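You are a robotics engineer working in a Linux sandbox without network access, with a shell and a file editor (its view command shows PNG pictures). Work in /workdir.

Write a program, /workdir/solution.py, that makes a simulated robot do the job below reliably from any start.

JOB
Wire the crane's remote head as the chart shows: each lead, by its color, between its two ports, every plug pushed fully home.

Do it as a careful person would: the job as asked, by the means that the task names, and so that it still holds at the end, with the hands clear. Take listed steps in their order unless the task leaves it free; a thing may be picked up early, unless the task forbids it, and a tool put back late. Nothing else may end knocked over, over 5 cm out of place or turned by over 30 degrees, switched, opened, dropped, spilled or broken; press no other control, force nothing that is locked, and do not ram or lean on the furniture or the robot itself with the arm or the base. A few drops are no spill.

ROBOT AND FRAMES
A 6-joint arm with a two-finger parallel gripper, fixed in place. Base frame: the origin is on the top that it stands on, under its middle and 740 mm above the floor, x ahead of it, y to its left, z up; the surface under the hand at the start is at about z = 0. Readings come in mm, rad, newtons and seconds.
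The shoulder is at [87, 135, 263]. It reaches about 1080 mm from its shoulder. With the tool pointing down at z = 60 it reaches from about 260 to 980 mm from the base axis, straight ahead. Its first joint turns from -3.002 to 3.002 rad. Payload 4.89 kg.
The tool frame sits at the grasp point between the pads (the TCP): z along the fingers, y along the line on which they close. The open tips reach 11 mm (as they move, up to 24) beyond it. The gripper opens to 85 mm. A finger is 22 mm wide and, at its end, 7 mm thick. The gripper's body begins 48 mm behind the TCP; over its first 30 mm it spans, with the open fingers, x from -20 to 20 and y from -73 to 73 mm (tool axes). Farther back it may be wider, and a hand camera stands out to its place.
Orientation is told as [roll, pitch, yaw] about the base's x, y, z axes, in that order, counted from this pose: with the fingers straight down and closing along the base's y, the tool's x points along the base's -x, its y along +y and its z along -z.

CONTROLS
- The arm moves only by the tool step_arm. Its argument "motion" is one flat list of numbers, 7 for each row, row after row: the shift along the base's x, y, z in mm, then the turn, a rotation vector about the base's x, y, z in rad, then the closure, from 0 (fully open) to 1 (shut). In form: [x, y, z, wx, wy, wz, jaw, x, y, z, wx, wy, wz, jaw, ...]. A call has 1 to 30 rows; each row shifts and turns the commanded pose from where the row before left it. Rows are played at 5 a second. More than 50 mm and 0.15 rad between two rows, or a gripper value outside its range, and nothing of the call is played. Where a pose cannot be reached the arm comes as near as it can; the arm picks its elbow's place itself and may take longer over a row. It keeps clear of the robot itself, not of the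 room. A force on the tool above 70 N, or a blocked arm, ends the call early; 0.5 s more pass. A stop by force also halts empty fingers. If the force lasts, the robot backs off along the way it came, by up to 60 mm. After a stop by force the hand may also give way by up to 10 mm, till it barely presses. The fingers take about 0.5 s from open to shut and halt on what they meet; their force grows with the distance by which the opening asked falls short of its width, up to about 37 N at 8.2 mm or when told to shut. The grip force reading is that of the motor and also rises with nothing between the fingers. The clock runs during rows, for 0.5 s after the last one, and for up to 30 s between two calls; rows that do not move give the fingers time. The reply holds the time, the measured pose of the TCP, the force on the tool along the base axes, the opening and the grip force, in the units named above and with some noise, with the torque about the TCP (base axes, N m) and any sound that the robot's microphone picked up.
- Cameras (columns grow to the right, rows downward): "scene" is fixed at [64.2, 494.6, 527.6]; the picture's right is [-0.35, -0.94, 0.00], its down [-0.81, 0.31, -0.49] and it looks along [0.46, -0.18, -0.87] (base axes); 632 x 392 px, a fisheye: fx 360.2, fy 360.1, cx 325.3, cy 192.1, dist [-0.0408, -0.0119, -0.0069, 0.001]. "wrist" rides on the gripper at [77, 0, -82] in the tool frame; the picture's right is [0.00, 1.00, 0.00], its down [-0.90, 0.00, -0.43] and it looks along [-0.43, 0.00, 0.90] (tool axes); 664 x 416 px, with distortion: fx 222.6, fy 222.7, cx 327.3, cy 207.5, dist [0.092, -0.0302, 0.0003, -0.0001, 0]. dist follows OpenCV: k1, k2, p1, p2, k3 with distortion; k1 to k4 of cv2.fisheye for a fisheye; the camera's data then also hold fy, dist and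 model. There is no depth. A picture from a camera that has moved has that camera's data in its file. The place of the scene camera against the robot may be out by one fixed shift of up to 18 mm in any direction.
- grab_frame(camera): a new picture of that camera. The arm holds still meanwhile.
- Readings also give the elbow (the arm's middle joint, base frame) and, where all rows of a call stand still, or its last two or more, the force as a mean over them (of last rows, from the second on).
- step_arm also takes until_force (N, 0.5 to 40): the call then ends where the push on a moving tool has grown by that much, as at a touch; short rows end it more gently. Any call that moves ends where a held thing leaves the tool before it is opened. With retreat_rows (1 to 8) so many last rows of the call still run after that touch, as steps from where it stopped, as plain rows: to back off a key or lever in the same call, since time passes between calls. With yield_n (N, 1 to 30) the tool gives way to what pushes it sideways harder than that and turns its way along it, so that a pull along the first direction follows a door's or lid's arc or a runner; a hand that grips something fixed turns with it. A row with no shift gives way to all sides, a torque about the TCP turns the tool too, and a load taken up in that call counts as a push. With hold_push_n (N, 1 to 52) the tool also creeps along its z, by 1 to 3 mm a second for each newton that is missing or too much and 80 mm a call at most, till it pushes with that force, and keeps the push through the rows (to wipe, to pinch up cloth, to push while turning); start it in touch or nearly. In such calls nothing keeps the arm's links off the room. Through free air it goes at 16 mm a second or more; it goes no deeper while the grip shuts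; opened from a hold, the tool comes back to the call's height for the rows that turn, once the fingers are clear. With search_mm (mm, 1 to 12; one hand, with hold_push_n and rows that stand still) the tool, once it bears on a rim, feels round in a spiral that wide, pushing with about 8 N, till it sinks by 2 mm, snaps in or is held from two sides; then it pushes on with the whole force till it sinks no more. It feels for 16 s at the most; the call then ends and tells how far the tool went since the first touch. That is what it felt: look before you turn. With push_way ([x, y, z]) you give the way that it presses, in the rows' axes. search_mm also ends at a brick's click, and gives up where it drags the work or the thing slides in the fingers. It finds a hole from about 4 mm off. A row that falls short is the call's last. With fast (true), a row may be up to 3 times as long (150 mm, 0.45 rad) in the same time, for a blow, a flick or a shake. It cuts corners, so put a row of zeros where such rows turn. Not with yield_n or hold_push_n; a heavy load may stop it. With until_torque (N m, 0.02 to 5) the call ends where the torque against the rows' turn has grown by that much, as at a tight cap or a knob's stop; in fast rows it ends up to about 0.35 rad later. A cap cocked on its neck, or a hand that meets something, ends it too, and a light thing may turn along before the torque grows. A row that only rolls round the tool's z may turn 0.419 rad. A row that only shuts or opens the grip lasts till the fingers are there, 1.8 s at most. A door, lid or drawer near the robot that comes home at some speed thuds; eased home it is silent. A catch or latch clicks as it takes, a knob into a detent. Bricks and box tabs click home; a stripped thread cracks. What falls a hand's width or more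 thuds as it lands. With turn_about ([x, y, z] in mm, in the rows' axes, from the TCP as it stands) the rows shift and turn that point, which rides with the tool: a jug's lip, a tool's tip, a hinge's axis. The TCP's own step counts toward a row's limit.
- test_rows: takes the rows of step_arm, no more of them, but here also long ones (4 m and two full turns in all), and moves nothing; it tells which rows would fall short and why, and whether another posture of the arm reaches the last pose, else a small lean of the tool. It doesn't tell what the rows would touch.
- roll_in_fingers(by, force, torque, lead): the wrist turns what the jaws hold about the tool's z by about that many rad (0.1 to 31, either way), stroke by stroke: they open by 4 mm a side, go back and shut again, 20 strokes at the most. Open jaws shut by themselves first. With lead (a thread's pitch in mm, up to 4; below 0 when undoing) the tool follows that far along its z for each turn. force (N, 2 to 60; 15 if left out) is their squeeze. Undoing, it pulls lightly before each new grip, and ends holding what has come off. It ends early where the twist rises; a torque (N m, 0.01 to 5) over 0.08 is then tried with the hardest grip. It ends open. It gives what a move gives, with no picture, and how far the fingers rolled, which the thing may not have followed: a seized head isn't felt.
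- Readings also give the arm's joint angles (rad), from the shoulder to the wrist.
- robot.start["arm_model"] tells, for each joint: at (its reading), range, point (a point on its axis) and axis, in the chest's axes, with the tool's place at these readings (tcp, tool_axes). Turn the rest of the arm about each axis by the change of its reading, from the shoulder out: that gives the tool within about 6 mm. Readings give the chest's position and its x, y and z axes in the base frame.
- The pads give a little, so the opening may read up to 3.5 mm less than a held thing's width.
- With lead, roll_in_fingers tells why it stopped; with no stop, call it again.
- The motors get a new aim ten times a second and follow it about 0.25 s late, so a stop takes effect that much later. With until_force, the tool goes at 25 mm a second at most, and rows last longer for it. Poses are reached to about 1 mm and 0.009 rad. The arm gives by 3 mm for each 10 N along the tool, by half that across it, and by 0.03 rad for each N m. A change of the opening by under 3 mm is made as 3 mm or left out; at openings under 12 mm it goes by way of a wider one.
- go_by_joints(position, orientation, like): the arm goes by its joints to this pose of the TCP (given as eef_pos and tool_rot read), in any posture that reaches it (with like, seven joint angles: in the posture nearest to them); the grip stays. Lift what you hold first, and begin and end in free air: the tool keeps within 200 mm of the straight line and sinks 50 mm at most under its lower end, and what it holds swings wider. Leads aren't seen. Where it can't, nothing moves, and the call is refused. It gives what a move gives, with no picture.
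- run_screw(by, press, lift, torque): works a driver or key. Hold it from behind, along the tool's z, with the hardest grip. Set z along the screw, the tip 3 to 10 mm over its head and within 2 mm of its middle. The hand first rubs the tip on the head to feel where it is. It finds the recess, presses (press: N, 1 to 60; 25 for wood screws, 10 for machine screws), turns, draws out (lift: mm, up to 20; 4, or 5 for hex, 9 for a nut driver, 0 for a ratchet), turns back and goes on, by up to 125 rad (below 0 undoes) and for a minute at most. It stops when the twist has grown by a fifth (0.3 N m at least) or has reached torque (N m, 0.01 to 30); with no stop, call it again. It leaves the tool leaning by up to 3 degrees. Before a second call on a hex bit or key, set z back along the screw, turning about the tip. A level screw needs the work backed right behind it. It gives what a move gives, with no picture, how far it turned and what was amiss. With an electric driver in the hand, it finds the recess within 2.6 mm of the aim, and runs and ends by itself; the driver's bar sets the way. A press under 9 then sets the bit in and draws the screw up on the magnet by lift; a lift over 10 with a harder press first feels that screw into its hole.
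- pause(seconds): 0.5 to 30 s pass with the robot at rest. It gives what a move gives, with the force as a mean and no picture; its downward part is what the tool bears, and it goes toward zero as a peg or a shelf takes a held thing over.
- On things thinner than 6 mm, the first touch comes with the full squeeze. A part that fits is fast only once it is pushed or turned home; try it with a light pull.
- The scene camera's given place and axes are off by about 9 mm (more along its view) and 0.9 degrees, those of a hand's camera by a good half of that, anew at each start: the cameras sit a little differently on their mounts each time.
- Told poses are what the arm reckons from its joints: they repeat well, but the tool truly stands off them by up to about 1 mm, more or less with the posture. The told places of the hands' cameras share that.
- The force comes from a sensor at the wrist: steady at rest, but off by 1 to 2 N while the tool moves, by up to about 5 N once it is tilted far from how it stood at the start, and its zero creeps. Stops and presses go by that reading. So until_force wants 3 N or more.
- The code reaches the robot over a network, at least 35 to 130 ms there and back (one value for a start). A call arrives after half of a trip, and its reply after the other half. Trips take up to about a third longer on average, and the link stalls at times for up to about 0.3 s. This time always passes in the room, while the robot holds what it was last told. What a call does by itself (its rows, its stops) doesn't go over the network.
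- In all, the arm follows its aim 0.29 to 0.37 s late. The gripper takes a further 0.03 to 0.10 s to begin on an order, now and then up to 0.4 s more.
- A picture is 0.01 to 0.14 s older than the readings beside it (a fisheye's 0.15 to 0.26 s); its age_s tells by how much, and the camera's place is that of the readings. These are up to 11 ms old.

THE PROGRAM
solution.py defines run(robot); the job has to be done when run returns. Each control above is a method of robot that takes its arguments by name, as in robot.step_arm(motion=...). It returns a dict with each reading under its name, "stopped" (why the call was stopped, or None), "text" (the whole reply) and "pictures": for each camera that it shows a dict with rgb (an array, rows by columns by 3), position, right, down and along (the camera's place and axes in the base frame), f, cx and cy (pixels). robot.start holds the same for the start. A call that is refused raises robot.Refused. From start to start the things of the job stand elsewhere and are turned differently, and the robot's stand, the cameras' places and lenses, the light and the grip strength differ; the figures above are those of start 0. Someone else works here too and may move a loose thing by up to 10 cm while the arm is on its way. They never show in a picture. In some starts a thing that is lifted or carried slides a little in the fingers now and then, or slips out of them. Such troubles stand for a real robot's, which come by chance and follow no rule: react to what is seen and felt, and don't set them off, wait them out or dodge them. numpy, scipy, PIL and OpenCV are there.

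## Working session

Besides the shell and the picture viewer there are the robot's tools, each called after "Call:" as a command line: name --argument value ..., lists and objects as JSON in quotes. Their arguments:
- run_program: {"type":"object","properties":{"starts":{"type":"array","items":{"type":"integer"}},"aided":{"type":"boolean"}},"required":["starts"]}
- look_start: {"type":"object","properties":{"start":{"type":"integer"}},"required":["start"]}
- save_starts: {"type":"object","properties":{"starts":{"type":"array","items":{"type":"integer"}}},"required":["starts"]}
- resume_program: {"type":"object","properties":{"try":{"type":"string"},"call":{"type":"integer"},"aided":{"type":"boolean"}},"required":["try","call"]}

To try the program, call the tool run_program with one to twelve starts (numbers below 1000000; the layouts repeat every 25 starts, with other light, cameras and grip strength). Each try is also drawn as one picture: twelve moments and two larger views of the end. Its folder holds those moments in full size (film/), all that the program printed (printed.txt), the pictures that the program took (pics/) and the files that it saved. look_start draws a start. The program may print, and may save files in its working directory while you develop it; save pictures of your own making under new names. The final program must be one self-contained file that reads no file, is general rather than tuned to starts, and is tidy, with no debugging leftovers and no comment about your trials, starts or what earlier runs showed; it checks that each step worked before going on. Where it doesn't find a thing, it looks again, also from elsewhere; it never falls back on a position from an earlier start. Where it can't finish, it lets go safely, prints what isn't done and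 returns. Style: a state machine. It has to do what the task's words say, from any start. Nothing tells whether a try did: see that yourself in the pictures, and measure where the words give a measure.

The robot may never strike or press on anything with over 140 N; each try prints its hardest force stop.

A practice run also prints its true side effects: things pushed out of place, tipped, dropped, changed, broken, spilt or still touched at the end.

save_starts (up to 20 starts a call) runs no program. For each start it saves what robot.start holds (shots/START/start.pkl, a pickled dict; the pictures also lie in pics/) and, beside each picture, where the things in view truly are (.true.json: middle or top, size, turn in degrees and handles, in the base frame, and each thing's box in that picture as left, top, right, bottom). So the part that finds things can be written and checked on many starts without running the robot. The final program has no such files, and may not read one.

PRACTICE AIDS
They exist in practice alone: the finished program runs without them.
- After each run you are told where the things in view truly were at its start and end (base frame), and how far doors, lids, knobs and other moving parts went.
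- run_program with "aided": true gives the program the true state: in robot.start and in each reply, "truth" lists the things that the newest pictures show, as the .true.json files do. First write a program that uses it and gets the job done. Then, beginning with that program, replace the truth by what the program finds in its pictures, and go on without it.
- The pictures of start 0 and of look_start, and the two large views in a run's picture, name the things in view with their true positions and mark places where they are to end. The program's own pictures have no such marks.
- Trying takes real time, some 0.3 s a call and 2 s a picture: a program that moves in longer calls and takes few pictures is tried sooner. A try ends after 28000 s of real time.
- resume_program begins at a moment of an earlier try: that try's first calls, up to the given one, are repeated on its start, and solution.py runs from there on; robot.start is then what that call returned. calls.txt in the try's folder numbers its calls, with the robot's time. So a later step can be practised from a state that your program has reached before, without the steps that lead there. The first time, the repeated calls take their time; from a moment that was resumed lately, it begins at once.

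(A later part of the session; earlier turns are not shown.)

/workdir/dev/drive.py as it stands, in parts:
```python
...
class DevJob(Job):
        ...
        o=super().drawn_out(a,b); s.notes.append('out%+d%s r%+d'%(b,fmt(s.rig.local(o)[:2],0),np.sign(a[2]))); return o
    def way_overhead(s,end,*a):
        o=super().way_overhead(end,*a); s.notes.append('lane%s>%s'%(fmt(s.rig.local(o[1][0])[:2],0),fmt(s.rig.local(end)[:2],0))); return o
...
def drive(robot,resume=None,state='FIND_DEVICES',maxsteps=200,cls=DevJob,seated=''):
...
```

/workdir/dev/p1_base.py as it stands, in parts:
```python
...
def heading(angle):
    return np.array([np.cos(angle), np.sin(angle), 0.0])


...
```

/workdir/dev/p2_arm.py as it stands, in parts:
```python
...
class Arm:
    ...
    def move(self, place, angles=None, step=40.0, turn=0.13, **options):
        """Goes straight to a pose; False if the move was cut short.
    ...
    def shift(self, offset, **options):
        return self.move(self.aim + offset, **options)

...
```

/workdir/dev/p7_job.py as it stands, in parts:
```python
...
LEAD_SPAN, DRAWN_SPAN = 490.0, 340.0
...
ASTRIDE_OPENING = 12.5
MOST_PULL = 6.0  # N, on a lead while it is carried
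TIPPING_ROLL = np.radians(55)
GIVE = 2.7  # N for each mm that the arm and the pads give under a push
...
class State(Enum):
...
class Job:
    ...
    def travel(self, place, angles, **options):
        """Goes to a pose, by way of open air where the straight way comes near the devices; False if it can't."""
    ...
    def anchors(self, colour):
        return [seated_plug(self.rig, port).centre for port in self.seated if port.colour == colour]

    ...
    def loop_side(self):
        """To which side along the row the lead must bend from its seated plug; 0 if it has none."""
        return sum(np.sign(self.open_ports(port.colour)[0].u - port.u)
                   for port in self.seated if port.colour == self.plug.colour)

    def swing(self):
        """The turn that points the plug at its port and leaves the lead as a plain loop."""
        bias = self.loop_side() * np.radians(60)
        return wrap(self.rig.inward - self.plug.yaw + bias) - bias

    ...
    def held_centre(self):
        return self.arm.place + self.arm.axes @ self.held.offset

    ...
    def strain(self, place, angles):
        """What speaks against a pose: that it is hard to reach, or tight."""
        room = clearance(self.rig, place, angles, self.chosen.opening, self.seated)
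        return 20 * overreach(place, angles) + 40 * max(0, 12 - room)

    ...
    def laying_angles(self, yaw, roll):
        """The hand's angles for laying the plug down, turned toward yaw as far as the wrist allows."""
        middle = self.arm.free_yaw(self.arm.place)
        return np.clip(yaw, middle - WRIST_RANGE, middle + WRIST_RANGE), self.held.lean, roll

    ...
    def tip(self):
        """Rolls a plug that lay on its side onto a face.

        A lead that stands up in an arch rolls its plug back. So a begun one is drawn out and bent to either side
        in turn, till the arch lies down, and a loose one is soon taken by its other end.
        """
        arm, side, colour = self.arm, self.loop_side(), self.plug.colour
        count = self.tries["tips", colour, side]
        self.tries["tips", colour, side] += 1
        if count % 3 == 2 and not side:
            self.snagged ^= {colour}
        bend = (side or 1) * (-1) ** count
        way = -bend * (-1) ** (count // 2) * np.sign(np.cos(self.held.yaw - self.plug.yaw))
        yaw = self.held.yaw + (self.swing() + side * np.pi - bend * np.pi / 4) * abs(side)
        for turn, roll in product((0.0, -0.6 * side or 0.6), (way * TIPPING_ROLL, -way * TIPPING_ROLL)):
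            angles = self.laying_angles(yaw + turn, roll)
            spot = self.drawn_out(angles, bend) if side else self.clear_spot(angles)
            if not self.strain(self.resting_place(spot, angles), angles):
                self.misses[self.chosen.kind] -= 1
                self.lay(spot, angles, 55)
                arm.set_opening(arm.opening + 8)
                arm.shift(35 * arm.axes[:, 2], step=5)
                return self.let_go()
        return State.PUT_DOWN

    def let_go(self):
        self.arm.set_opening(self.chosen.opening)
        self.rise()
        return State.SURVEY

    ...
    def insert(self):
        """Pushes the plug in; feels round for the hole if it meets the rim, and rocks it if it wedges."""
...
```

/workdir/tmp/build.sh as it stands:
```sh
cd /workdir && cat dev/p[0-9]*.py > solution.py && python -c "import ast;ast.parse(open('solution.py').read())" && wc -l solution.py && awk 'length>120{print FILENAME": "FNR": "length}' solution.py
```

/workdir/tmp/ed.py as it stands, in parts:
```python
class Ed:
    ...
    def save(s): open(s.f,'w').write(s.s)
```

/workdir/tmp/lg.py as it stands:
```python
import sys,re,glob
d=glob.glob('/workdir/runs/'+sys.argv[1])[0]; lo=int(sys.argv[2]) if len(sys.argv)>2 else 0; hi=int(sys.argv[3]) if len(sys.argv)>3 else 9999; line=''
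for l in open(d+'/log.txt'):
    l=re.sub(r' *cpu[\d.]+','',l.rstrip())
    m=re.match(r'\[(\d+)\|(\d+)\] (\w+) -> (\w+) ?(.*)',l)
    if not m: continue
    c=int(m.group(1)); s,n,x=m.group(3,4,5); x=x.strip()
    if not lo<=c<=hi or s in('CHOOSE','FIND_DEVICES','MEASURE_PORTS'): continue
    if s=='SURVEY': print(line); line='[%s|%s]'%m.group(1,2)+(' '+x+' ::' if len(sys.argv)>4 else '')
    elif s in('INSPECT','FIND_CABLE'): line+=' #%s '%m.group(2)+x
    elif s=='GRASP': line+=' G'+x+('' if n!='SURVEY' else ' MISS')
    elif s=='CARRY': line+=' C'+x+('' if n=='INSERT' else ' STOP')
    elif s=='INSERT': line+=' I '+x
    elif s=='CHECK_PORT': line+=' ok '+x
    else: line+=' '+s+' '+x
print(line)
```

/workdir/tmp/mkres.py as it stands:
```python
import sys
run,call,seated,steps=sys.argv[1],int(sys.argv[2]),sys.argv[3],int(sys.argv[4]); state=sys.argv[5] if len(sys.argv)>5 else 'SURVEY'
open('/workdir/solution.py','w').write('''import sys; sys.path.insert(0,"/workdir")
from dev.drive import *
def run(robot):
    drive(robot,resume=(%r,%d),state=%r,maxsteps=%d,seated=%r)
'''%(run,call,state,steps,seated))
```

View /workdir/tmp/g.png

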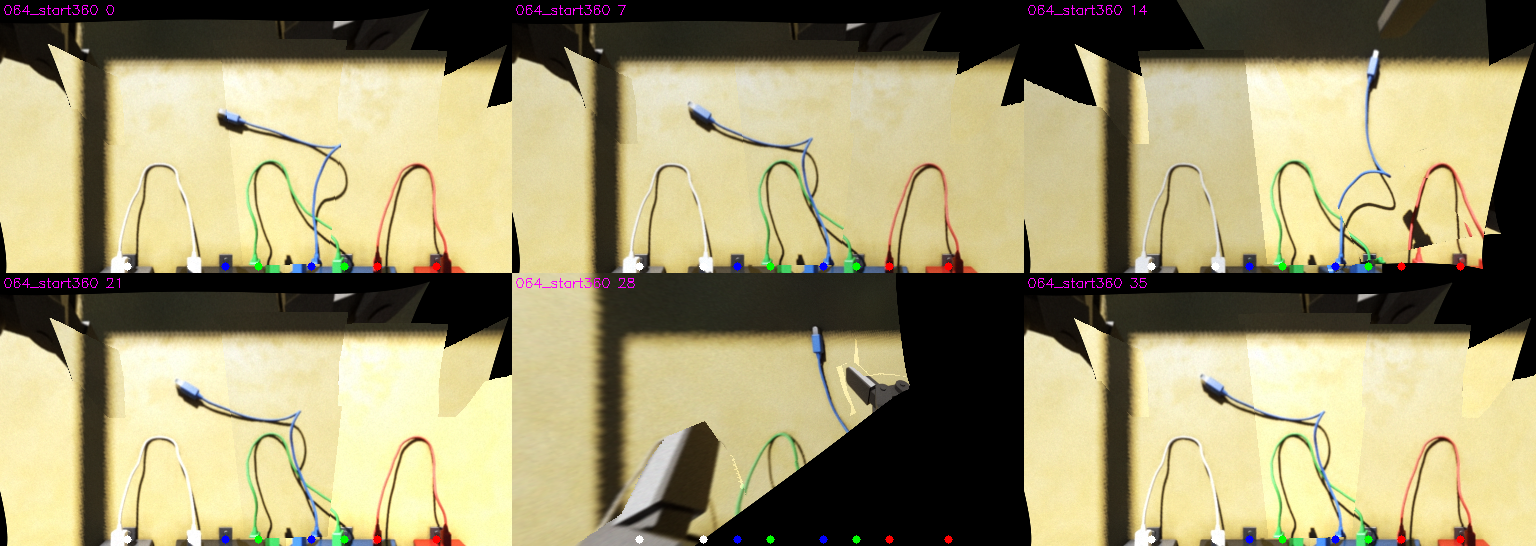

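```bash
cd /workdir && cat > dev/xu.py <<'E'
from dev.drive import *
class J(DevJob):
    when=(0,)
    def tip(self):
        if self.tries["tips",self.plug.colour,self.loop_side()] in self.when and self.loop_side(): self.draw_taut()
        return super().tip()
    def draw_taut(self):
        anchor, held = self.anchors(self.plug.colour)[0], self.held
        yaw = held.yaw + self.swing() + self.loop_side() * np.pi
        def pose(turn, span):
            place = anchor + span * heading(self.rig.inward + np.pi + turn) + 50 * UP
            return place, (self.laying_angles(yaw + turn, 0.0)[0], held.lean, held.roll)
        turn = min(np.radians(np.arange(-50, 51, 10)), key=lambda turn: self.strain(*pose(turn, LEAD_SPAN))
                   + 40 * abs(turn) + 100 * abs(pose(turn, 0)[1][0] - yaw - turn))
        self.arm.shift(55 * UP, step=6)
        if self.travel(*pose(turn, DRAWN_SPAN), step=10, until_force=MOST_PULL):
            self.arm.move(*pose(turn, LEAD_SPAN), step=1.5, until_force=3.5)
            self.notes.append('TAUT%.0f %.0f'%(np.degrees(turn),np.linalg.norm(self.held_centre()-anchor)))
            self.arm.move(*pose(turn, DRAWN_SPAN), step=15)
    def carry(s):
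        s.log('[0|0] FLAT -> END'); s.let_go(); return State.END
E
cat > solution.py <<'E'
import sys; sys.path.insert(0,"/workdir")
from dev.xu import *
def run(robot):
    drive(robot,resume=('062_start360',345),state='SURVEY',maxsteps=25,seated='rwg3',cls=J)
E
```

```text
(no output)
```

Call:
resume_program --try "062_start360" --call 345 --aided true

```text
start 360: the program ran to its end; ended at 680 s after 58 calls; force stops 0; side effects: none; picture: runs/065_start360/film.png
truly, at the start (base frame, mm): red lead middle [293.0, -831.0, 3.0]; red plug middle [363.0, -745.0, 7.0], turned -33.0 degrees; red plug middle [320.0, -716.0, 7.0], turned -33.0 degrees; green lead middle [350.0, -709.0, 7.0]; green plug middle [334.0, -639.0, 7.0], turned -28.0 degrees; green plug middle [288.0, -615.0, 7.0], turned -28.0 degrees; blue lead middle [449.0, -298.0, 3.0]; blue plug middle [450.0, -429.0, 7.0], turned 169.0 degrees; blue plug middle [399.0, -419.0, 7.0], turned 169.0 degrees; white lead middle [389.0, -459.0, 3.0]; white plug middle [359.0, -570.0, 6.0], turned 152.0 degrees; white plug middle [313.0, -546.0, 6.0], turned 152.0 degrees; wiring chart middle [-16.0, -545.0, 183.0], turned 88.0 degrees
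truly, at the end (base frame, mm): red lead middle [348.0, -807.0, 23.0]; red plug middle [241.0, -750.0, 40.0], turned 90.0 degrees; green lead middle [348.0, -580.0, 27.0]; green plug middle [240.0, -535.0, 40.0], turned 90.0 degrees; green plug middle [239.0, -690.0, 40.0], turned 90.0 degrees; blue lead middle [429.0, -569.0, 19.0]; blue plug middle [492.0, -393.0, 7.0], turned 179.0 degrees; blue plug middle [240.0, -630.0, 40.0], turned 90.0 degrees; white lead middle [349.0, -358.0, 21.0]; white plug middle [242.0, -415.0, 40.0], turned 90.0 degrees; white plug middle [242.0, -300.0, 39.0], turned 90.0 degrees
b:tip | 7 {}
```

```bash
cd /workdir && cat > tmp/tp.sh <<'E'
python tmp/lg.py $1; python tmp/top.py $1:$(python tmp/lg.py $1 | grep -o '^\[[0-9]*|[0-9]*' | cut -d'|' -f2 | head -${2:-6} | paste -sd,)
E
sh tmp/tp.sh 065_start360 3
```

```text
[345|0] #3 B(-201,266,7) h-108 m0.82 ERR(15,-2,0) dy169 tp0 >-215 {FL-33 b0 op30 sw108 f0 c80} Gw14.0 TIP TAUT0 452 out-1(-279,276) r-1
[382|7] #10 B(-288,262,7) h-91 m0.84 ERR(15,0,0) dy-180 tp0 >-215 {FL-33 b0 op30 sw91 f0 c106} Gw15.2 FLAT  C STOP
```

```bash
cd /workdir && python - <<'E'
import sys; sys.path.insert(0,'/workdir')
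from tmp.ed import Ed
e=Ed('dev/p7_job.py')
e.rep('    def tip(self):','''        bend = (side or 1) * (-1) ** count''','''    def draw_taut(self):
        """Straightens a begun lead by a light pull away from its seated plug."""
        arm, held, anchor = self.arm, self.held, self.anchors(self.plug.colour)[0]
        yaw = held.yaw + self.swing() + self.loop_side() * np.pi

        def pose(turn, span):
            place = anchor + span * heading(self.rig.inward + np.pi + turn) + 50 * UP
            return place, self.laying_angles(yaw + turn, held.roll)

        turn = min(np.radians(np.arange(-50, 51, 10)), key=lambda turn: self.strain(*pose(turn, LEAD_SPAN))
                   + 40 * abs(turn) + 100 * abs(self.laying_angles(yaw + turn, 0.0)[0] - yaw - turn))
        arm.shift(55 * UP, step=6)
        if self.travel(*pose(turn, DRAWN_SPAN), step=10, until_force=MOST_PULL):
            arm.move(*pose(turn, LEAD_SPAN), step=1.5, until_force=LIGHT_PULL)
            arm.move(*pose(turn, DRAWN_SPAN), step=15)

    def tip(self):
        """Rolls a plug that lay on its side onto a face.

        A lead that stands up in an arch rolls its plug back. So a begun one is drawn out, straightened if need be
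        and bent to either side in turn, and a loose one is soon taken by its other end.
        """
        arm, side, colour = self.arm, self.loop_side(), self.plug.colour
        count = self.tries["tips", colour, side]
        self.tries["tips", colour, side] += 1
        if side and count % 3 == 1:
            self.draw_taut()
        elif not side and count % 3 == 2:
            self.snagged ^= {colour}
''')
e.sub('''MOST_PULL = 6.0  # N, on a lead while it is carried
''','''MOST_PULL, LIGHT_PULL = 6.0, 3.5  # N, on a lead while it is carried and to straighten it
''')
e.save()
e=Ed('dev/drive.py')
e.sub('''    def way_overhead(s,end,*a):''','''    def draw_taut(s):
        super().draw_taut(); s.notes.append('TAUT'); s.brief.append('taut')
    def way_overhead(s,end,*a):''')
e.save()
E
python tmp/mkres.py 062_start360 345 rwg3 60 SURVEY
```

```text
(no output)
```

Call:
resume_program --try "062_start360" --call 345 --aided true

```text
start 360: the program ran to its end; ended at 908 s after 211 calls; force stops 0; side effects: none; picture: runs/066_start360/film.png
truly, at the start (base frame, mm): red lead middle [293.0, -831.0, 3.0]; red plug middle [363.0, -745.0, 7.0], turned -33.0 degrees; red plug middle [320.0, -716.0, 7.0], turned -33.0 degrees; green lead middle [350.0, -709.0, 7.0]; green plug middle [334.0, -639.0, 7.0], turned -28.0 degrees; green plug middle [288.0, -615.0, 7.0], turned -28.0 degrees; blue lead middle [449.0, -298.0, 3.0]; blue plug middle [450.0, -429.0, 7.0], turned 169.0 degrees; blue plug middle [399.0, -419.0, 7.0], turned 169.0 degrees; white lead middle [389.0, -459.0, 3.0]; white plug middle [359.0, -570.0, 6.0], turned 152.0 degrees; white plug middle [313.0, -546.0, 6.0], turned 152.0 degrees; wiring chart middle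 [-16.0, -545.0, 183.0], turned 88.0 degrees
truly, at the end (base frame, mm): red lead middle [348.0, -807.0, 23.0]; green lead middle [348.0, -580.0, 26.0]; green plug middle [239.0, -535.0, 40.0], turned 90.0 degrees; green plug middle [239.0, -690.0, 40.0], turned 90.0 degrees; blue lead middle [361.0, -543.0, 23.0]; blue plug middle [239.0, -475.0, 40.0], turned -90.0 degrees; blue plug middle [239.0, -630.0, 40.0], turned 90.0 degrees; white lead middle [349.0, -358.0, 21.0]; white plug middle [241.0, -415.0, 40.0], turned 90.0 degrees; white plug middle [242.0, -300.0, 40.0], turned 90.0 degrees
b:tip b:tip taut B | 8 {}
```

```bash
cd /workdir && python tmp/lg.py 066_start360; python tmp/mkres.py 056_start335 519 rw 70 SURVEY
```

```text
[345|0] #3 B(-202,266,7) h-108 m0.82 ERR(15,-2,0) dy169 tp0 >-215 {FL-33 b0 op30 sw108 f0 c80} Gw14.0 TIP out-1(-279,276) r-1
[372|7] #10 B(-281,273,7) h-123 m0.83 ERR(14,-1,0) dy176 tp0 >-215 {FL-33 b0 op30 sw123 f0 c45} Gw14.0 TIP TAUT out+1(-1,351) r+1
[409|14] #18 B(-17,367,7) h-155 m0.84 ERR(14,0,0) dy-179 tp0 >-215 {FL-33 b0 op30 sw155 f0 c88} Gw14.8 C(13.8,-0.0,-0.3) p1 y179 I 0.7:11S ok 
[453|24] PRESS_HOME  CHECK_ALL  FINISH 
```

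Call:
resume_program --try "056_start335" --call 519 --aided true

```text
start 335: the program ran to its end; ended at 1683 s after 436 calls; force stops 0; side effects: none; picture: runs/067_start335/film.png
truly, at the start (base frame, mm): red lead middle [293.0, -830.0, 3.0]; red plug middle [363.0, -744.0, 7.0], turned -33.0 degrees; red plug middle [320.0, -716.0, 7.0], turned -33.0 degrees; green lead middle [350.0, -709.0, 7.0]; green plug middle [334.0, -639.0, 7.0], turned -28.0 degrees; green plug middle [288.0, -614.0, 7.0], turned -28.0 degrees; blue lead middle [449.0, -298.0, 3.0]; blue plug middle [450.0, -429.0, 7.0], turned 169.0 degrees; blue plug middle [399.0, -419.0, 7.0], turned 169.0 degrees; white lead middle [389.0, -459.0, 3.0]; white plug middle [359.0, -570.0, 6.0], turned 152.0 degrees; white plug middle [313.0, -546.0, 6.0], turned 152.0 degrees
truly, at the end (base frame, mm): red lead middle [347.0, -809.0, 23.0]; red plug middle [241.0, -750.0, 40.0], turned 90.0 degrees; red plug middle [241.0, -855.0, 40.0], turned 91.0 degrees; green lead middle [385.0, -444.0, 17.0]; green plug middle [240.0, -535.0, 40.0], turned 89.0 degrees; green plug middle [539.0, -354.0, 8.0], turned -45.0 degrees; blue lead middle [584.0, -624.0, 15.0]; blue plug middle [489.0, -474.0, 7.0], turned -159.0 degrees; blue plug middle [548.0, -795.0, 7.0], turned -37.0 degrees; white lead middle [349.0, -356.0, 20.0]; white plug middle [242.0, -414.0, 39.0], turned 91.0 degrees; white plug middle [242.0, -300.0, 40.0], turned 90.0 degrees
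g:tip g:? g:mv g:tip taut g:bad srch g:noins g:miss g:miss g:tip g:tip g:tip taut g:tip g:tip g:tip taut | 5 {}
```

```bash
cd /workdir && python tmp/lg.py 067_start335 | sed 's/ERR([^)]*) dy[-0-9]* tp[-0-9]*//'
```

```text
[519|0] #4 G(-315,309,7) h172 m0.82  >0 {L0 b4 op30 sw-172 f0 c132} Gw13.9 TIP out+1(-214,351) r-1
[549|8] #14 G(-190,311,7) h130 m0.83  >0 {none of 152} #17 G(-189,310,9) h130 m0.83 p-3 ERR(11,0,2) dy-180 tp0 >aside {L-25 r-13 b2 hi op30 f94 c198} Gw14.5 PUT_DOWN to(-107,251) TIP
[586|21] #24 G(-106,252,9) h85 m0.77 p-2  >0 {L0 b4 op30 sw-85 f0 c88} Gw13.9 TIP TAUT out-1(-374,276) r+1
[623|28] #36 G(-379,275,8) h-134 m0.83 p-8  >0 {L0 b4 op30 sw-226 f0 c114} Gw19.5 PUT_DOWN to(-170,207) TIP
[660|40] #43 G(-161,236,7) h147 m0.82 >0 {L20 r-13 b2 op30 sw-147 f0 c5} Gw14.9 C(9.5,1.3,-0.1) p0 y179 I 14.2:-0 11.9:-0 10.9:3 11.0:10 srch10.2 10.1:13(-5,-3) 10.5:18(-5,-3) PUT_DOWN to(8,148) TIP
[702|48] #51 G(9,145,7) h61 m0.84  >0 {FL-33 b0 op30 sw-61 f0 c32} Gw30.0 MISS
[722|55] #58 G(9,145,7) h61 m0.85  >0 {FL-18 b2 op30 sw-61 f0 c25} Gw30.4 MISS
[740|62] #65 G(9,145,7) h61 m0.84  >0 {FL0 b4 op30 sw-61 f0 c49} Gw13.9 TIP out+1(15,310) r-1 out+1(-271,335) r+1
[771|69] #75 G(-252,325,10) h155 m0.86 p-8  >0 {L0 b4 op30 sw-155 f0 c146} Gw13.9 TIP out-1(-415,235) r-1 out-1(-374,276) r+1
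[805|79] #82 G(-385,267,10) h-144 m0.85 p-9  >0 {L0 b4 op30 sw-216 f0 c110} Gw13.9 TIP TAUT out+1(-39,335) r-1
[839|86] #89 G(-33,331,7) h130 m0.85  >0 {L0 b4 op30 sw-130 f0 c156} Gw13.9 TIP out-1(-325,310) r+1
[869|93] #97 G(-329,303,7) h-138 m0.82  >0 {L0 b4 op30 sw-222 f0 c128} Gw13.9 TIP out+1(-214,351) r+1
[900|101] #107 G(-226,355,7) h156 m0.82  >0 {L0 b4 op30 sw-156 f0 c174} Gw13.9 TIP TAUT out-1(-415,235) r-1 out-1(-325,310) r+1
[940|111] #115 G(-331,306,7) h-137 m0.84 >0 {L0 b4 op30 sw-223 f0 c131}
```

```bash
cd /workdir && sh tmp/build.sh; python tmp/unused.py; awk 'length>120' solution.py | wc -l; cp solution.py old/sol_068.py; mkdir -p old/dev068; cp dev/p*.py old/dev068/
```

```text
1731 solution.py
0
```

Call:
run_program --starts '[385,410,435,358,359,361,362,363,364,365,366,369]'

```text
start 385: the program ran to its end; ended at 998 s after 631 calls; force stops 0; side effects: none; picture: runs/068_start385/film.png
truly, at the start (base frame, mm): red lead middle [293.0, -830.0, 3.0]; red plug middle [363.0, -744.0, 7.0], turned -33.0 degrees; red plug middle [320.0, -716.0, 7.0], turned -33.0 degrees; green lead middle [350.0, -709.0, 7.0]; green plug middle [334.0, -639.0, 7.0], turned -28.0 degrees; green plug middle [288.0, -614.0, 7.0], turned -28.0 degrees; blue lead middle [449.0, -298.0, 3.0]; blue plug middle [450.0, -429.0, 7.0], turned 169.0 degrees; blue plug middle [399.0, -419.0, 7.0], turned 169.0 degrees; white lead middle [389.0, -459.0, 3.0]; white plug middle [359.0, -570.0, 6.0], turned 152.0 degrees; white plug middle [313.0, -546.0, 6.0], turned 152.0 degrees
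truly, at the end (base frame, mm): red lead middle [349.0, -793.0, 22.0]; green lead middle [348.0, -580.0, 27.0]; green plug middle [239.0, -535.0, 40.0], turned 90.0 degrees; green plug middle [239.0, -690.0, 40.0], turned 90.0 degrees; blue lead middle [362.0, -551.0, 26.0]; blue plug middle [239.0, -475.0, 40.0], turned -90.0 degrees; blue plug middle [239.0, -630.0, 40.0], turned -90.0 degrees; white lead middle [349.0, -357.0, 22.0]; white plug middle [241.0, -415.0, 40.0], turned 90.0 degrees; white plug middle [241.0, -300.0, 40.0], turned 90.0 degrees
All eight plugs are home.

start 410: the program ran to its end; ended at 790 s after 537 calls; force stops 0; side effects: none; picture: runs/068_start410/film.png
truly, at the start (base frame, mm): red lead middle [292.0, -830.0, 3.0]; red plug middle [363.0, -744.0, 7.0], turned -33.0 degrees; red plug middle [319.0, -716.0, 7.0], turned -33.0 degrees; green lead middle [349.0, -708.0, 7.0]; green plug middle [333.0, -639.0, 7.0], turned -28.0 degrees; green plug middle [287.0, -614.0, 7.0], turned -28.0 degrees; blue lead middle [448.0, -297.0, 3.0]; blue plug middle [449.0, -429.0, 7.0], turned 169.0 degrees; blue plug middle [398.0, -419.0, 7.0], turned 169.0 degrees; white lead middle [387.0, -459.0, 3.0]; white plug middle [358.0, -570.0, 6.0], turned 152.0 degrees; white plug middle [312.0, -545.0, 6.0], turned 152.0 degrees; wiring chart middle [-17.0, -544.0, 183.0], turned 88.0 degrees
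truly, at the end (base frame, mm): red lead middle [348.0, -793.0, 21.0]; green lead middle [349.0, -588.0, 26.0]; green plug middle [239.0, -535.0, 40.0], turned 90.0 degrees; green plug middle [239.0, -690.0, 40.0], turned 90.0 degrees; blue lead middle [361.0, -551.0, 24.0]; blue plug middle [238.0, -475.0, 40.0], turned -90.0 degrees; blue plug middle [239.0, -630.0, 40.0], turned -90.0 degrees; white lead middle [348.0, -357.0, 22.0]; white plug middle [240.0, -415.0, 40.0], turned 90.0 degrees; white plug middle [240.0, -299.0, 40.0], turned 90.0 degrees
All eight plugs are home.

start 435: the program ran to its end; ended at 879 s after 562 calls; force stops 0; side effects: none; picture: runs/068_start435/film.png
truly, at the start (base frame, mm): red lead middle [293.0, -830.0, 3.0]; red plug middle [363.0, -744.0, 7.0], turned -33.0 degrees; red plug middle [320.0, -716.0, 7.0], turned -33.0 degrees; green lead middle [350.0, -709.0, 7.0]; green plug middle [334.0, -639.0, 7.0], turned -28.0 degrees; green plug middle [288.0, -614.0, 7.0], turned -28.0 degrees; blue lead middle [449.0, -298.0, 3.0]; blue plug middle [450.0, -429.0, 7.0], turned 169.0 degrees; blue plug middle [399.0, -419.0, 7.0], turned 169.0 degrees; white lead middle [389.0, -459.0, 3.0]; white plug middle [359.0, -570.0, 6.0], turned 152.0 degrees; white plug middle [313.0, -546.0, 6.0], turned 152.0 degrees
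truly, at the end (base frame, mm): red lead middle [349.0, -793.0, 22.0]; red plug middle [241.0, -750.0, 40.0], turned 90.0 degrees; red plug middle [241.0, -855.0, 40.0], turned 90.0 degrees; green lead middle [350.0, -583.0, 27.0]; green plug middle [239.0, -535.0, 40.0], turned 90.0 degrees; green plug middle [240.0, -690.0, 40.0], turned 90.0 degrees; blue lead middle [362.0, -549.0, 26.0]; blue plug middle [239.0, -475.0, 40.0], turned -90.0 degrees; blue plug middle [240.0, -630.0, 40.0], turned -90.0 degrees; white lead middle [349.0, -357.0, 22.0]; white plug middle [242.0, -415.0, 40.0], turned 90.0 degrees; white plug middle [241.0, -300.0, 40.0], turned 90.0 degrees
All eight plugs are home.

start 358: the program ran to its end; ended at 683 s after 461 calls; force stops 0; side effects: none; picture: runs/068_start358/film.png
truly, at the start (base frame, mm): red lead middle [385.0, -827.0, 3.0]; red plug middle [364.0, -713.0, 7.0], turned 23.0 degrees; red plug middle [316.0, -734.0, 7.0], turned 23.0 degrees; green lead middle [275.0, -685.0, 5.0]; green plug middle [340.0, -577.0, 7.0], turned -28.0 degrees; green plug middle [294.0, -553.0, 7.0], turned -28.0 degrees; blue lead middle [404.0, -417.0, 4.0]; blue plug middle [499.0, -507.0, 7.0], turned -145.0 degrees; blue plug middle [456.0, -538.0, 7.0], turned -146.0 degrees; white lead middle [355.0, -377.0, 4.0]; white plug middle [344.0, -492.0, 7.0], turned 163.0 degrees; white plug middle [295.0, -475.0, 7.0], turned 161.0 degrees
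truly, at the end (base frame, mm): red lead middle [350.0, -802.0, 22.0]; red plug middle [241.0, -750.0, 40.0], turned 90.0 degrees; red plug middle [241.0, -855.0, 40.0], turned 90.0 degrees; green lead middle [362.0, -607.0, 20.0]; green plug middle [239.0, -535.0, 40.0], turned 90.0 degrees; green plug middle [239.0, -690.0, 40.0], turned 90.0 degrees; blue lead middle [362.0, -551.0, 21.0]; blue plug middle [239.0, -630.0, 40.0], turned 90.0 degrees; blue plug middle [239.0, -475.0, 40.0], turned 90.0 degrees; white lead middle [348.0, -358.0, 20.0]; white plug middle [241.0, -415.0, 40.0], turned 90.0 degrees; white plug middle [241.0, -300.0, 40.0], turned 90.0 degrees
All eight plugs are home.

start 359: the program ran to its end; ended at 731 s after 464 calls; force stops 0; side effects: none; picture: runs/068_start359/film.png
truly, at the start (base frame, mm): red lead middle [259.0, -841.0, 12.0]; red plug middle [317.0, -756.0, 6.0], turned -37.0 degrees; red plug middle [276.0, -725.0, 6.0], turned -37.0 degrees; green lead middle [370.0, -770.0, 3.0]; green plug middle [462.0, -676.0, 7.0], turned -33.0 degrees; green plug middle [419.0, -647.0, 7.0], turned -33.0 degrees; blue lead middle [396.0, -440.0, 3.0]; blue plug middle [335.0, -504.0, 7.0], turned 170.0 degrees; blue plug middle [284.0, -495.0, 7.0], turned 170.0 degrees; white lead middle [359.0, -318.0, 3.0]; white plug middle [358.0, -433.0, 6.0], turned 166.0 degrees; white plug middle [308.0, -421.0, 6.0], turned 166.0 degrees; wiring chart middle [-19.0, -570.0, 183.0], turned 90.0 degrees
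truly, at the end (base frame, mm): red lead middle [347.0, -788.0, 22.0]; red plug middle [241.0, -750.0, 40.0], turned 90.0 degrees; red plug middle [241.0, -855.0, 40.0], turned 31.0 degrees; green lead middle [361.0, -618.0, 19.0]; green plug middle [239.0, -535.0, 40.0], turned 90.0 degrees; green plug middle [239.0, -690.0, 40.0], turned 90.0 degrees; blue lead middle [267.0, -590.0, 27.0]; blue plug middle [240.0, -630.0, 40.0], turned 90.0 degrees; blue plug middle [239.0, -475.0, 40.0], turned 90.0 degrees; white lead middle [349.0, -357.0, 22.0]; white plug middle [241.0, -415.0, 40.0], turned 90.0 degrees; white plug middle [241.0, -300.0, 40.0], turned 90.0 degrees
All eight plugs are home.

start 361: the program ran to its end; ended at 862 s after 539 calls; force stops 0; side effects: none; picture: runs/068_start361/film.png
truly, at the start (base frame, mm): red lead middle [325.0, -862.0, 4.0]; red plug middle [331.0, -747.0, 7.0], turned 9.0 degrees; red plug middle [280.0, -756.0, 7.0], turned 8.0 degrees; green lead middle [327.0, -759.0, 3.0]; green plug middle [364.0, -634.0, 7.0], turned -5.0 degrees; green plug middle [312.0, -629.0, 7.0], turned -5.0 degrees; blue lead middle [384.0, -283.0, 3.0]; blue plug middle [431.0, -405.0, 7.0], turned -171.0 degrees; blue plug middle [379.0, -414.0, 7.0], turned -171.0 degrees; white lead middle [380.0, -473.0, 3.0]; white plug middle [440.0, -573.0, 7.0], turned 174.0 degrees; white plug middle [389.0, -568.0, 7.0], turned 174.0 degrees
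truly, at the end (base frame, mm): red lead middle [347.0, -797.0, 29.0]; green lead middle [360.0, -619.0, 19.0]; green plug middle [239.0, -535.0, 40.0], turned 90.0 degrees; green plug middle [239.0, -690.0, 40.0], turned 90.0 degrees; blue lead middle [361.0, -551.0, 25.0]; blue plug middle [239.0, -475.0, 40.0], turned -90.0 degrees; blue plug middle [239.0, -630.0, 40.0], turned -90.0 degrees; white lead middle [341.0, -332.0, 22.0]; white plug middle [241.0, -415.0, 40.0], turned 90.0 degrees; white plug middle [241.0, -300.0, 40.0], turned 90.0 degrees
All eight plugs are home.

start 362: the program ran to its end; ended at 707 s after 492 calls; force stops 0; side effects: none; picture: runs/068_start362/film.png
truly, at the start (base frame, mm): red lead middle [189.0, -778.0, 3.0]; red plug middle [256.0, -686.0, 7.0], turned -26.0 degrees; red plug middle [209.0, -663.0, 7.0], turned -26.0 degrees; green lead middle [295.0, -681.0, 3.0]; green plug middle [319.0, -554.0, 7.0], turned -4.0 degrees; green plug middle [268.0, -551.0, 7.0], turned -4.0 degrees; blue lead middle [436.0, -482.0, 3.0]; blue plug middle [428.0, -613.0, 7.0], turned 165.0 degrees; blue plug middle [377.0, -599.0, 7.0], turned 165.0 degrees; white lead middle [223.0, -293.0, 3.0]; white plug middle [224.0, -408.0, 7.0], turned 167.0 degrees; white plug middle [173.0, -397.0, 7.0], turned 167.0 degrees; wiring chart middle [-119.0, -570.0, 183.0], turned 90.0 degrees
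truly, at the end (base frame, mm): red lead middle [250.0, -798.0, 21.0]; red plug middle [141.0, -750.0, 40.0], turned 90.0 degrees; red plug middle [141.0, -855.0, 40.0], turned 90.0 degrees; green lead middle [262.0, -609.0, 20.0]; green plug middle [139.0, -535.0, 40.0], turned 90.0 degrees; green plug middle [139.0, -690.0, 40.0], turned 90.0 degrees; blue lead middle [262.0, -552.0, 21.0]; blue plug middle [139.0, -630.0, 40.0], turned 90.0 degrees; blue plug middle [140.0, -475.0, 40.0], turned 90.0 degrees; white lead middle [249.0, -357.0, 22.0]; white plug middle [141.0, -415.0, 40.0], turned 90.0 degrees; white plug middle [141.0, -300.0, 40.0], turned 90.0 degrees
All eight plugs are home.

start 363: the program ran to its end; ended at 731 s after 470 calls; force stops 0; side effects: none; picture: runs/068_start363/film.png
truly, at the start (base frame, mm): red lead middle [330.0, -723.0, 3.0]; red plug middle [362.0, -613.0, 7.0], turned -3.0 degrees; red plug middle [310.0, -610.0, 7.0], turned -3.0 degrees; green lead middle [520.0, -769.0, 3.0]; green plug middle [493.0, -640.0, 7.0], turned 23.0 degrees; green plug middle [445.0, -661.0, 7.0], turned 23.0 degrees; blue lead middle [393.0, -356.0, 4.0]; blue plug middle [362.0, -477.0, 7.0], turned 150.0 degrees; blue plug middle [323.0, -471.0, 7.0], turned 160.0 degrees; white lead middle [433.0, -450.0, 5.0]; white plug middle [467.0, -565.0, 7.0], turned -175.0 degrees; white plug middle [415.0, -557.0, 7.0], turned -173.0 degrees
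truly, at the end (base frame, mm): red lead middle [350.0, -803.0, 22.0]; red plug middle [241.0, -750.0, 40.0], turned 90.0 degrees; red plug middle [241.0, -855.0, 40.0], turned 90.0 degrees; green lead middle [362.0, -613.0, 21.0]; green plug middle [239.0, -535.0, 40.0], turned 90.0 degrees; green plug middle [239.0, -690.0, 40.0], turned 90.0 degrees; blue lead middle [361.0, -551.0, 20.0]; blue plug middle [239.0, -630.0, 40.0], turned 90.0 degrees; blue plug middle [239.0, -475.0, 40.0], turned 90.0 degrees; white lead middle [347.0, -359.0, 20.0]; white plug middle [241.0, -415.0, 40.0], turned 90.0 degrees; white plug middle [241.0, -300.0, 40.0], turned 90.0 degrees
All eight plugs are home.

start 364: the program ran to its end; ended at 728 s after 485 calls; force stops 0; side effects: none; picture: runs/068_start364/film.png
truly, at the start (base frame, mm): red lead middle [393.0, -731.0, 3.0]; red plug middle [358.0, -622.0, 7.0], turned 31.0 degrees; red plug middle [313.0, -648.0, 7.0], turned 30.0 degrees; green lead middle [394.0, -804.0, 5.0]; green plug middle [481.0, -706.0, 7.0], turned -29.0 degrees; green plug middle [437.0, -679.0, 7.0], turned -32.0 degrees; blue lead middle [426.0, -487.0, 3.0]; blue plug middle [453.0, -616.0, 7.0], turned -180.0 degrees; blue plug middle [401.0, -616.0, 7.0], turned -180.0 degrees; white lead middle [347.0, -322.0, 3.0]; white plug middle [327.0, -435.0, 7.0], turned 157.0 degrees; white plug middle [279.0, -415.0, 7.0], turned 157.0 degrees; wiring chart middle [-19.0, -570.0, 183.0], turned 90.0 degrees
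truly, at the end (base frame, mm): red lead middle [350.0, -803.0, 22.0]; red plug middle [241.0, -750.0, 40.0], turned 90.0 degrees; red plug middle [241.0, -855.0, 40.0], turned 90.0 degrees; green lead middle [362.0, -614.0, 21.0]; green plug middle [239.0, -535.0, 40.0], turned 90.0 degrees; green plug middle [239.0, -690.0, 40.0], turned 90.0 degrees; blue lead middle [362.0, -552.0, 20.0]; blue plug middle [239.0, -630.0, 40.0], turned 90.0 degrees; blue plug middle [239.0, -475.0, 40.0], turned 90.0 degrees; white lead middle [349.0, -357.0, 22.0]; white plug middle [241.0, -415.0, 40.0], turned 90.0 degrees; white plug middle [241.0, -300.0, 40.0], turned 90.0 degrees
All eight plugs are home.

start 365: the program ran to its end; ended at 832 s after 558 calls; force stops 0; side effects: none; picture: runs/068_start365/film.png
truly, at the start (base frame, mm): red lead middle [303.0, -865.0, 3.0]; red plug middle [379.0, -778.0, 6.0], turned -28.0 degrees; red plug middle [333.0, -754.0, 6.0], turned -28.0 degrees; green lead middle [433.0, -835.0, 3.0]; green plug middle [456.0, -706.0, 7.0], turned 1.0 degrees; green plug middle [404.0, -707.0, 7.0], turned 1.0 degrees; blue lead middle [283.0, -381.0, 4.0]; blue plug middle [353.0, -484.0, 7.0], turned -146.0 degrees; blue plug middle [310.0, -513.0, 7.0], turned -146.0 degrees; white lead middle [305.0, -495.0, 3.0]; white plug middle [336.0, -606.0, 6.0], turned -178.0 degrees; white plug middle [284.0, -608.0, 6.0], turned -178.0 degrees; wiring chart middle [-19.0, -570.0, 183.0], turned 90.0 degrees
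truly, at the end (base frame, mm): red lead middle [350.0, -803.0, 21.0]; red plug middle [241.0, -750.0, 40.0], turned 90.0 degrees; red plug middle [241.0, -855.0, 40.0], turned 90.0 degrees; green lead middle [362.0, -614.0, 20.0]; green plug middle [239.0, -535.0, 40.0], turned 90.0 degrees; green plug middle [239.0, -690.0, 40.0], turned 90.0 degrees; blue lead middle [360.0, -567.0, 21.0]; blue plug middle [239.0, -630.0, 40.0], turned 90.0 degrees; blue plug middle [240.0, -475.0, 40.0], turned 90.0 degrees; white lead middle [349.0, -357.0, 22.0]; white plug middle [241.0, -415.0, 40.0], turned 90.0 degrees; white plug middle [241.0, -300.0, 40.0], turned 90.0 degrees
All eight plugs are home.

start 366: the program ran to its end; ended at 1113 s after 687 calls; force stops 0; side effects: none; picture: runs/068_start366/film.png
truly, at the start (base frame, mm): red lead middle [281.0, -851.0, 3.0]; red plug middle [298.0, -737.0, 7.0], turned 4.0 degrees; red plug middle [246.0, -741.0, 7.0], turned 4.0 degrees; green lead middle [295.0, -686.0, 3.0]; green plug middle [293.0, -590.0, 7.0], turned -24.0 degrees; green plug middle [245.0, -569.0, 7.0], turned -24.0 degrees; blue lead middle [422.0, -366.0, 3.0]; blue plug middle [411.0, -497.0, 7.0], turned 164.0 degrees; blue plug middle [361.0, -483.0, 7.0], turned 164.0 degrees; white lead middle [284.0, -395.0, 3.0]; white plug middle [310.0, -507.0, 7.0], turned 180.0 degrees; white plug middle [258.0, -506.0, 7.0], turned 180.0 degrees; wiring chart middle [-64.0, -584.0, 183.0], turned 91.0 degrees
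truly, at the end (base frame, mm): red lead middle [300.0, -802.0, 23.0]; red plug middle [191.0, -750.0, 40.0], turned 90.0 degrees; red plug middle [191.0, -855.0, 40.0], turned 90.0 degrees; green lead middle [295.0, -621.0, 21.0]; green plug middle [189.0, -690.0, 40.0], turned 90.0 degrees; green plug middle [190.0, -535.0, 40.0], turned 90.0 degrees; blue lead middle [311.0, -543.0, 22.0]; blue plug middle [190.0, -475.0, 40.0], turned -90.0 degrees; blue plug middle [189.0, -630.0, 40.0], turned 90.0 degrees; white lead middle [299.0, -358.0, 22.0]; white plug middle [191.0, -415.0, 40.0], turned 90.0 degrees; white plug middle [192.0, -300.0, 40.0], turned 90.0 degrees
All eight plugs are home.

start 369: the program ran to its end; ended at 897 s after 564 calls; force stops 0; side effects: none; picture: runs/068_start369/film.png
truly, at the start (base frame, mm): red lead middle [290.0, -826.0, 3.0]; red plug middle [341.0, -723.0, 6.0], turned -14.0 degrees; red plug middle [290.0, -710.0, 6.0], turned -14.0 degrees; green lead middle [464.0, -822.0, 3.0]; green plug middle [478.0, -691.0, 7.0], turned 5.0 degrees; green plug middle [426.0, -696.0, 7.0], turned 5.0 degrees; blue lead middle [324.0, -346.0, 3.0]; blue plug middle [402.0, -444.0, 7.0], turned -143.0 degrees; blue plug middle [361.0, -475.0, 7.0], turned -143.0 degrees; white lead middle [371.0, -498.0, 7.0]; white plug middle [339.0, -599.0, 6.0], turned 147.0 degrees; white plug middle [295.0, -571.0, 6.0], turned 147.0 degrees
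truly, at the end (base frame, mm): red lead middle [349.0, -802.0, 22.0]; red plug middle [240.0, -749.0, 40.0], turned 90.0 degrees; red plug middle [241.0, -854.0, 40.0], turned 90.0 degrees; green lead middle [361.0, -613.0, 20.0]; green plug middle [238.0, -535.0, 40.0], turned 90.0 degrees; green plug middle [239.0, -689.0, 40.0], turned 90.0 degrees; blue lead middle [359.0, -535.0, 24.0]; blue plug middle [238.0, -475.0, 40.0], turned -90.0 degrees; blue plug middle [239.0, -629.0, 40.0], turned -90.0 degrees; white lead middle [342.0, -358.0, 20.0]; white plug middle [240.0, -415.0, 40.0], turned 90.0 degrees; white plug middle [240.0, -299.0, 40.0], turned 90.0 degrees
All eight plugs are home.
```

```bash
cd /workdir && cmp solution.py old/sol_068.py && echo same && wc -l solution.py && grep -n -i -E "open\(|imwrite|pickle|truth|start ?[0-9]|trial|debug" solution.py | head -20; ls runs | tail -15
```

```text
same
1731 solution.py
398:        trial = Rig(values[:3], values[3])
399:        return np.concatenate([view.project(trial.point([port.u for port, _ in seen], 0, PORT_HEIGHT))
619:            trial = moved(values)
620:            resting = [(trial.centre[2] - level) / free[2], trial.pitch / free[4]] if free[2] else [0, 0]
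621:            return np.concatenate([np.subtract(*patch.compare(trial)) * patch.unhidden for patch in patches]
653:    trials = [replace(guess, yaw=yaw + half, on_side=on_side, centre=np.r_[point[:2], BODIES[colour][1 - on_side] / 2])
655:    return max((refine(trial, surveys, (4, 4, 0, 0.15, 0)) for trial in trials), key=lambda plug: plug.match)
065_start360
066_start360
067_start335
068_start358
068_start359
068_start361
068_start362
068_start363
068_start364
068_start365
068_start366
068_start369
068_start385
068_start410
068_start435
```

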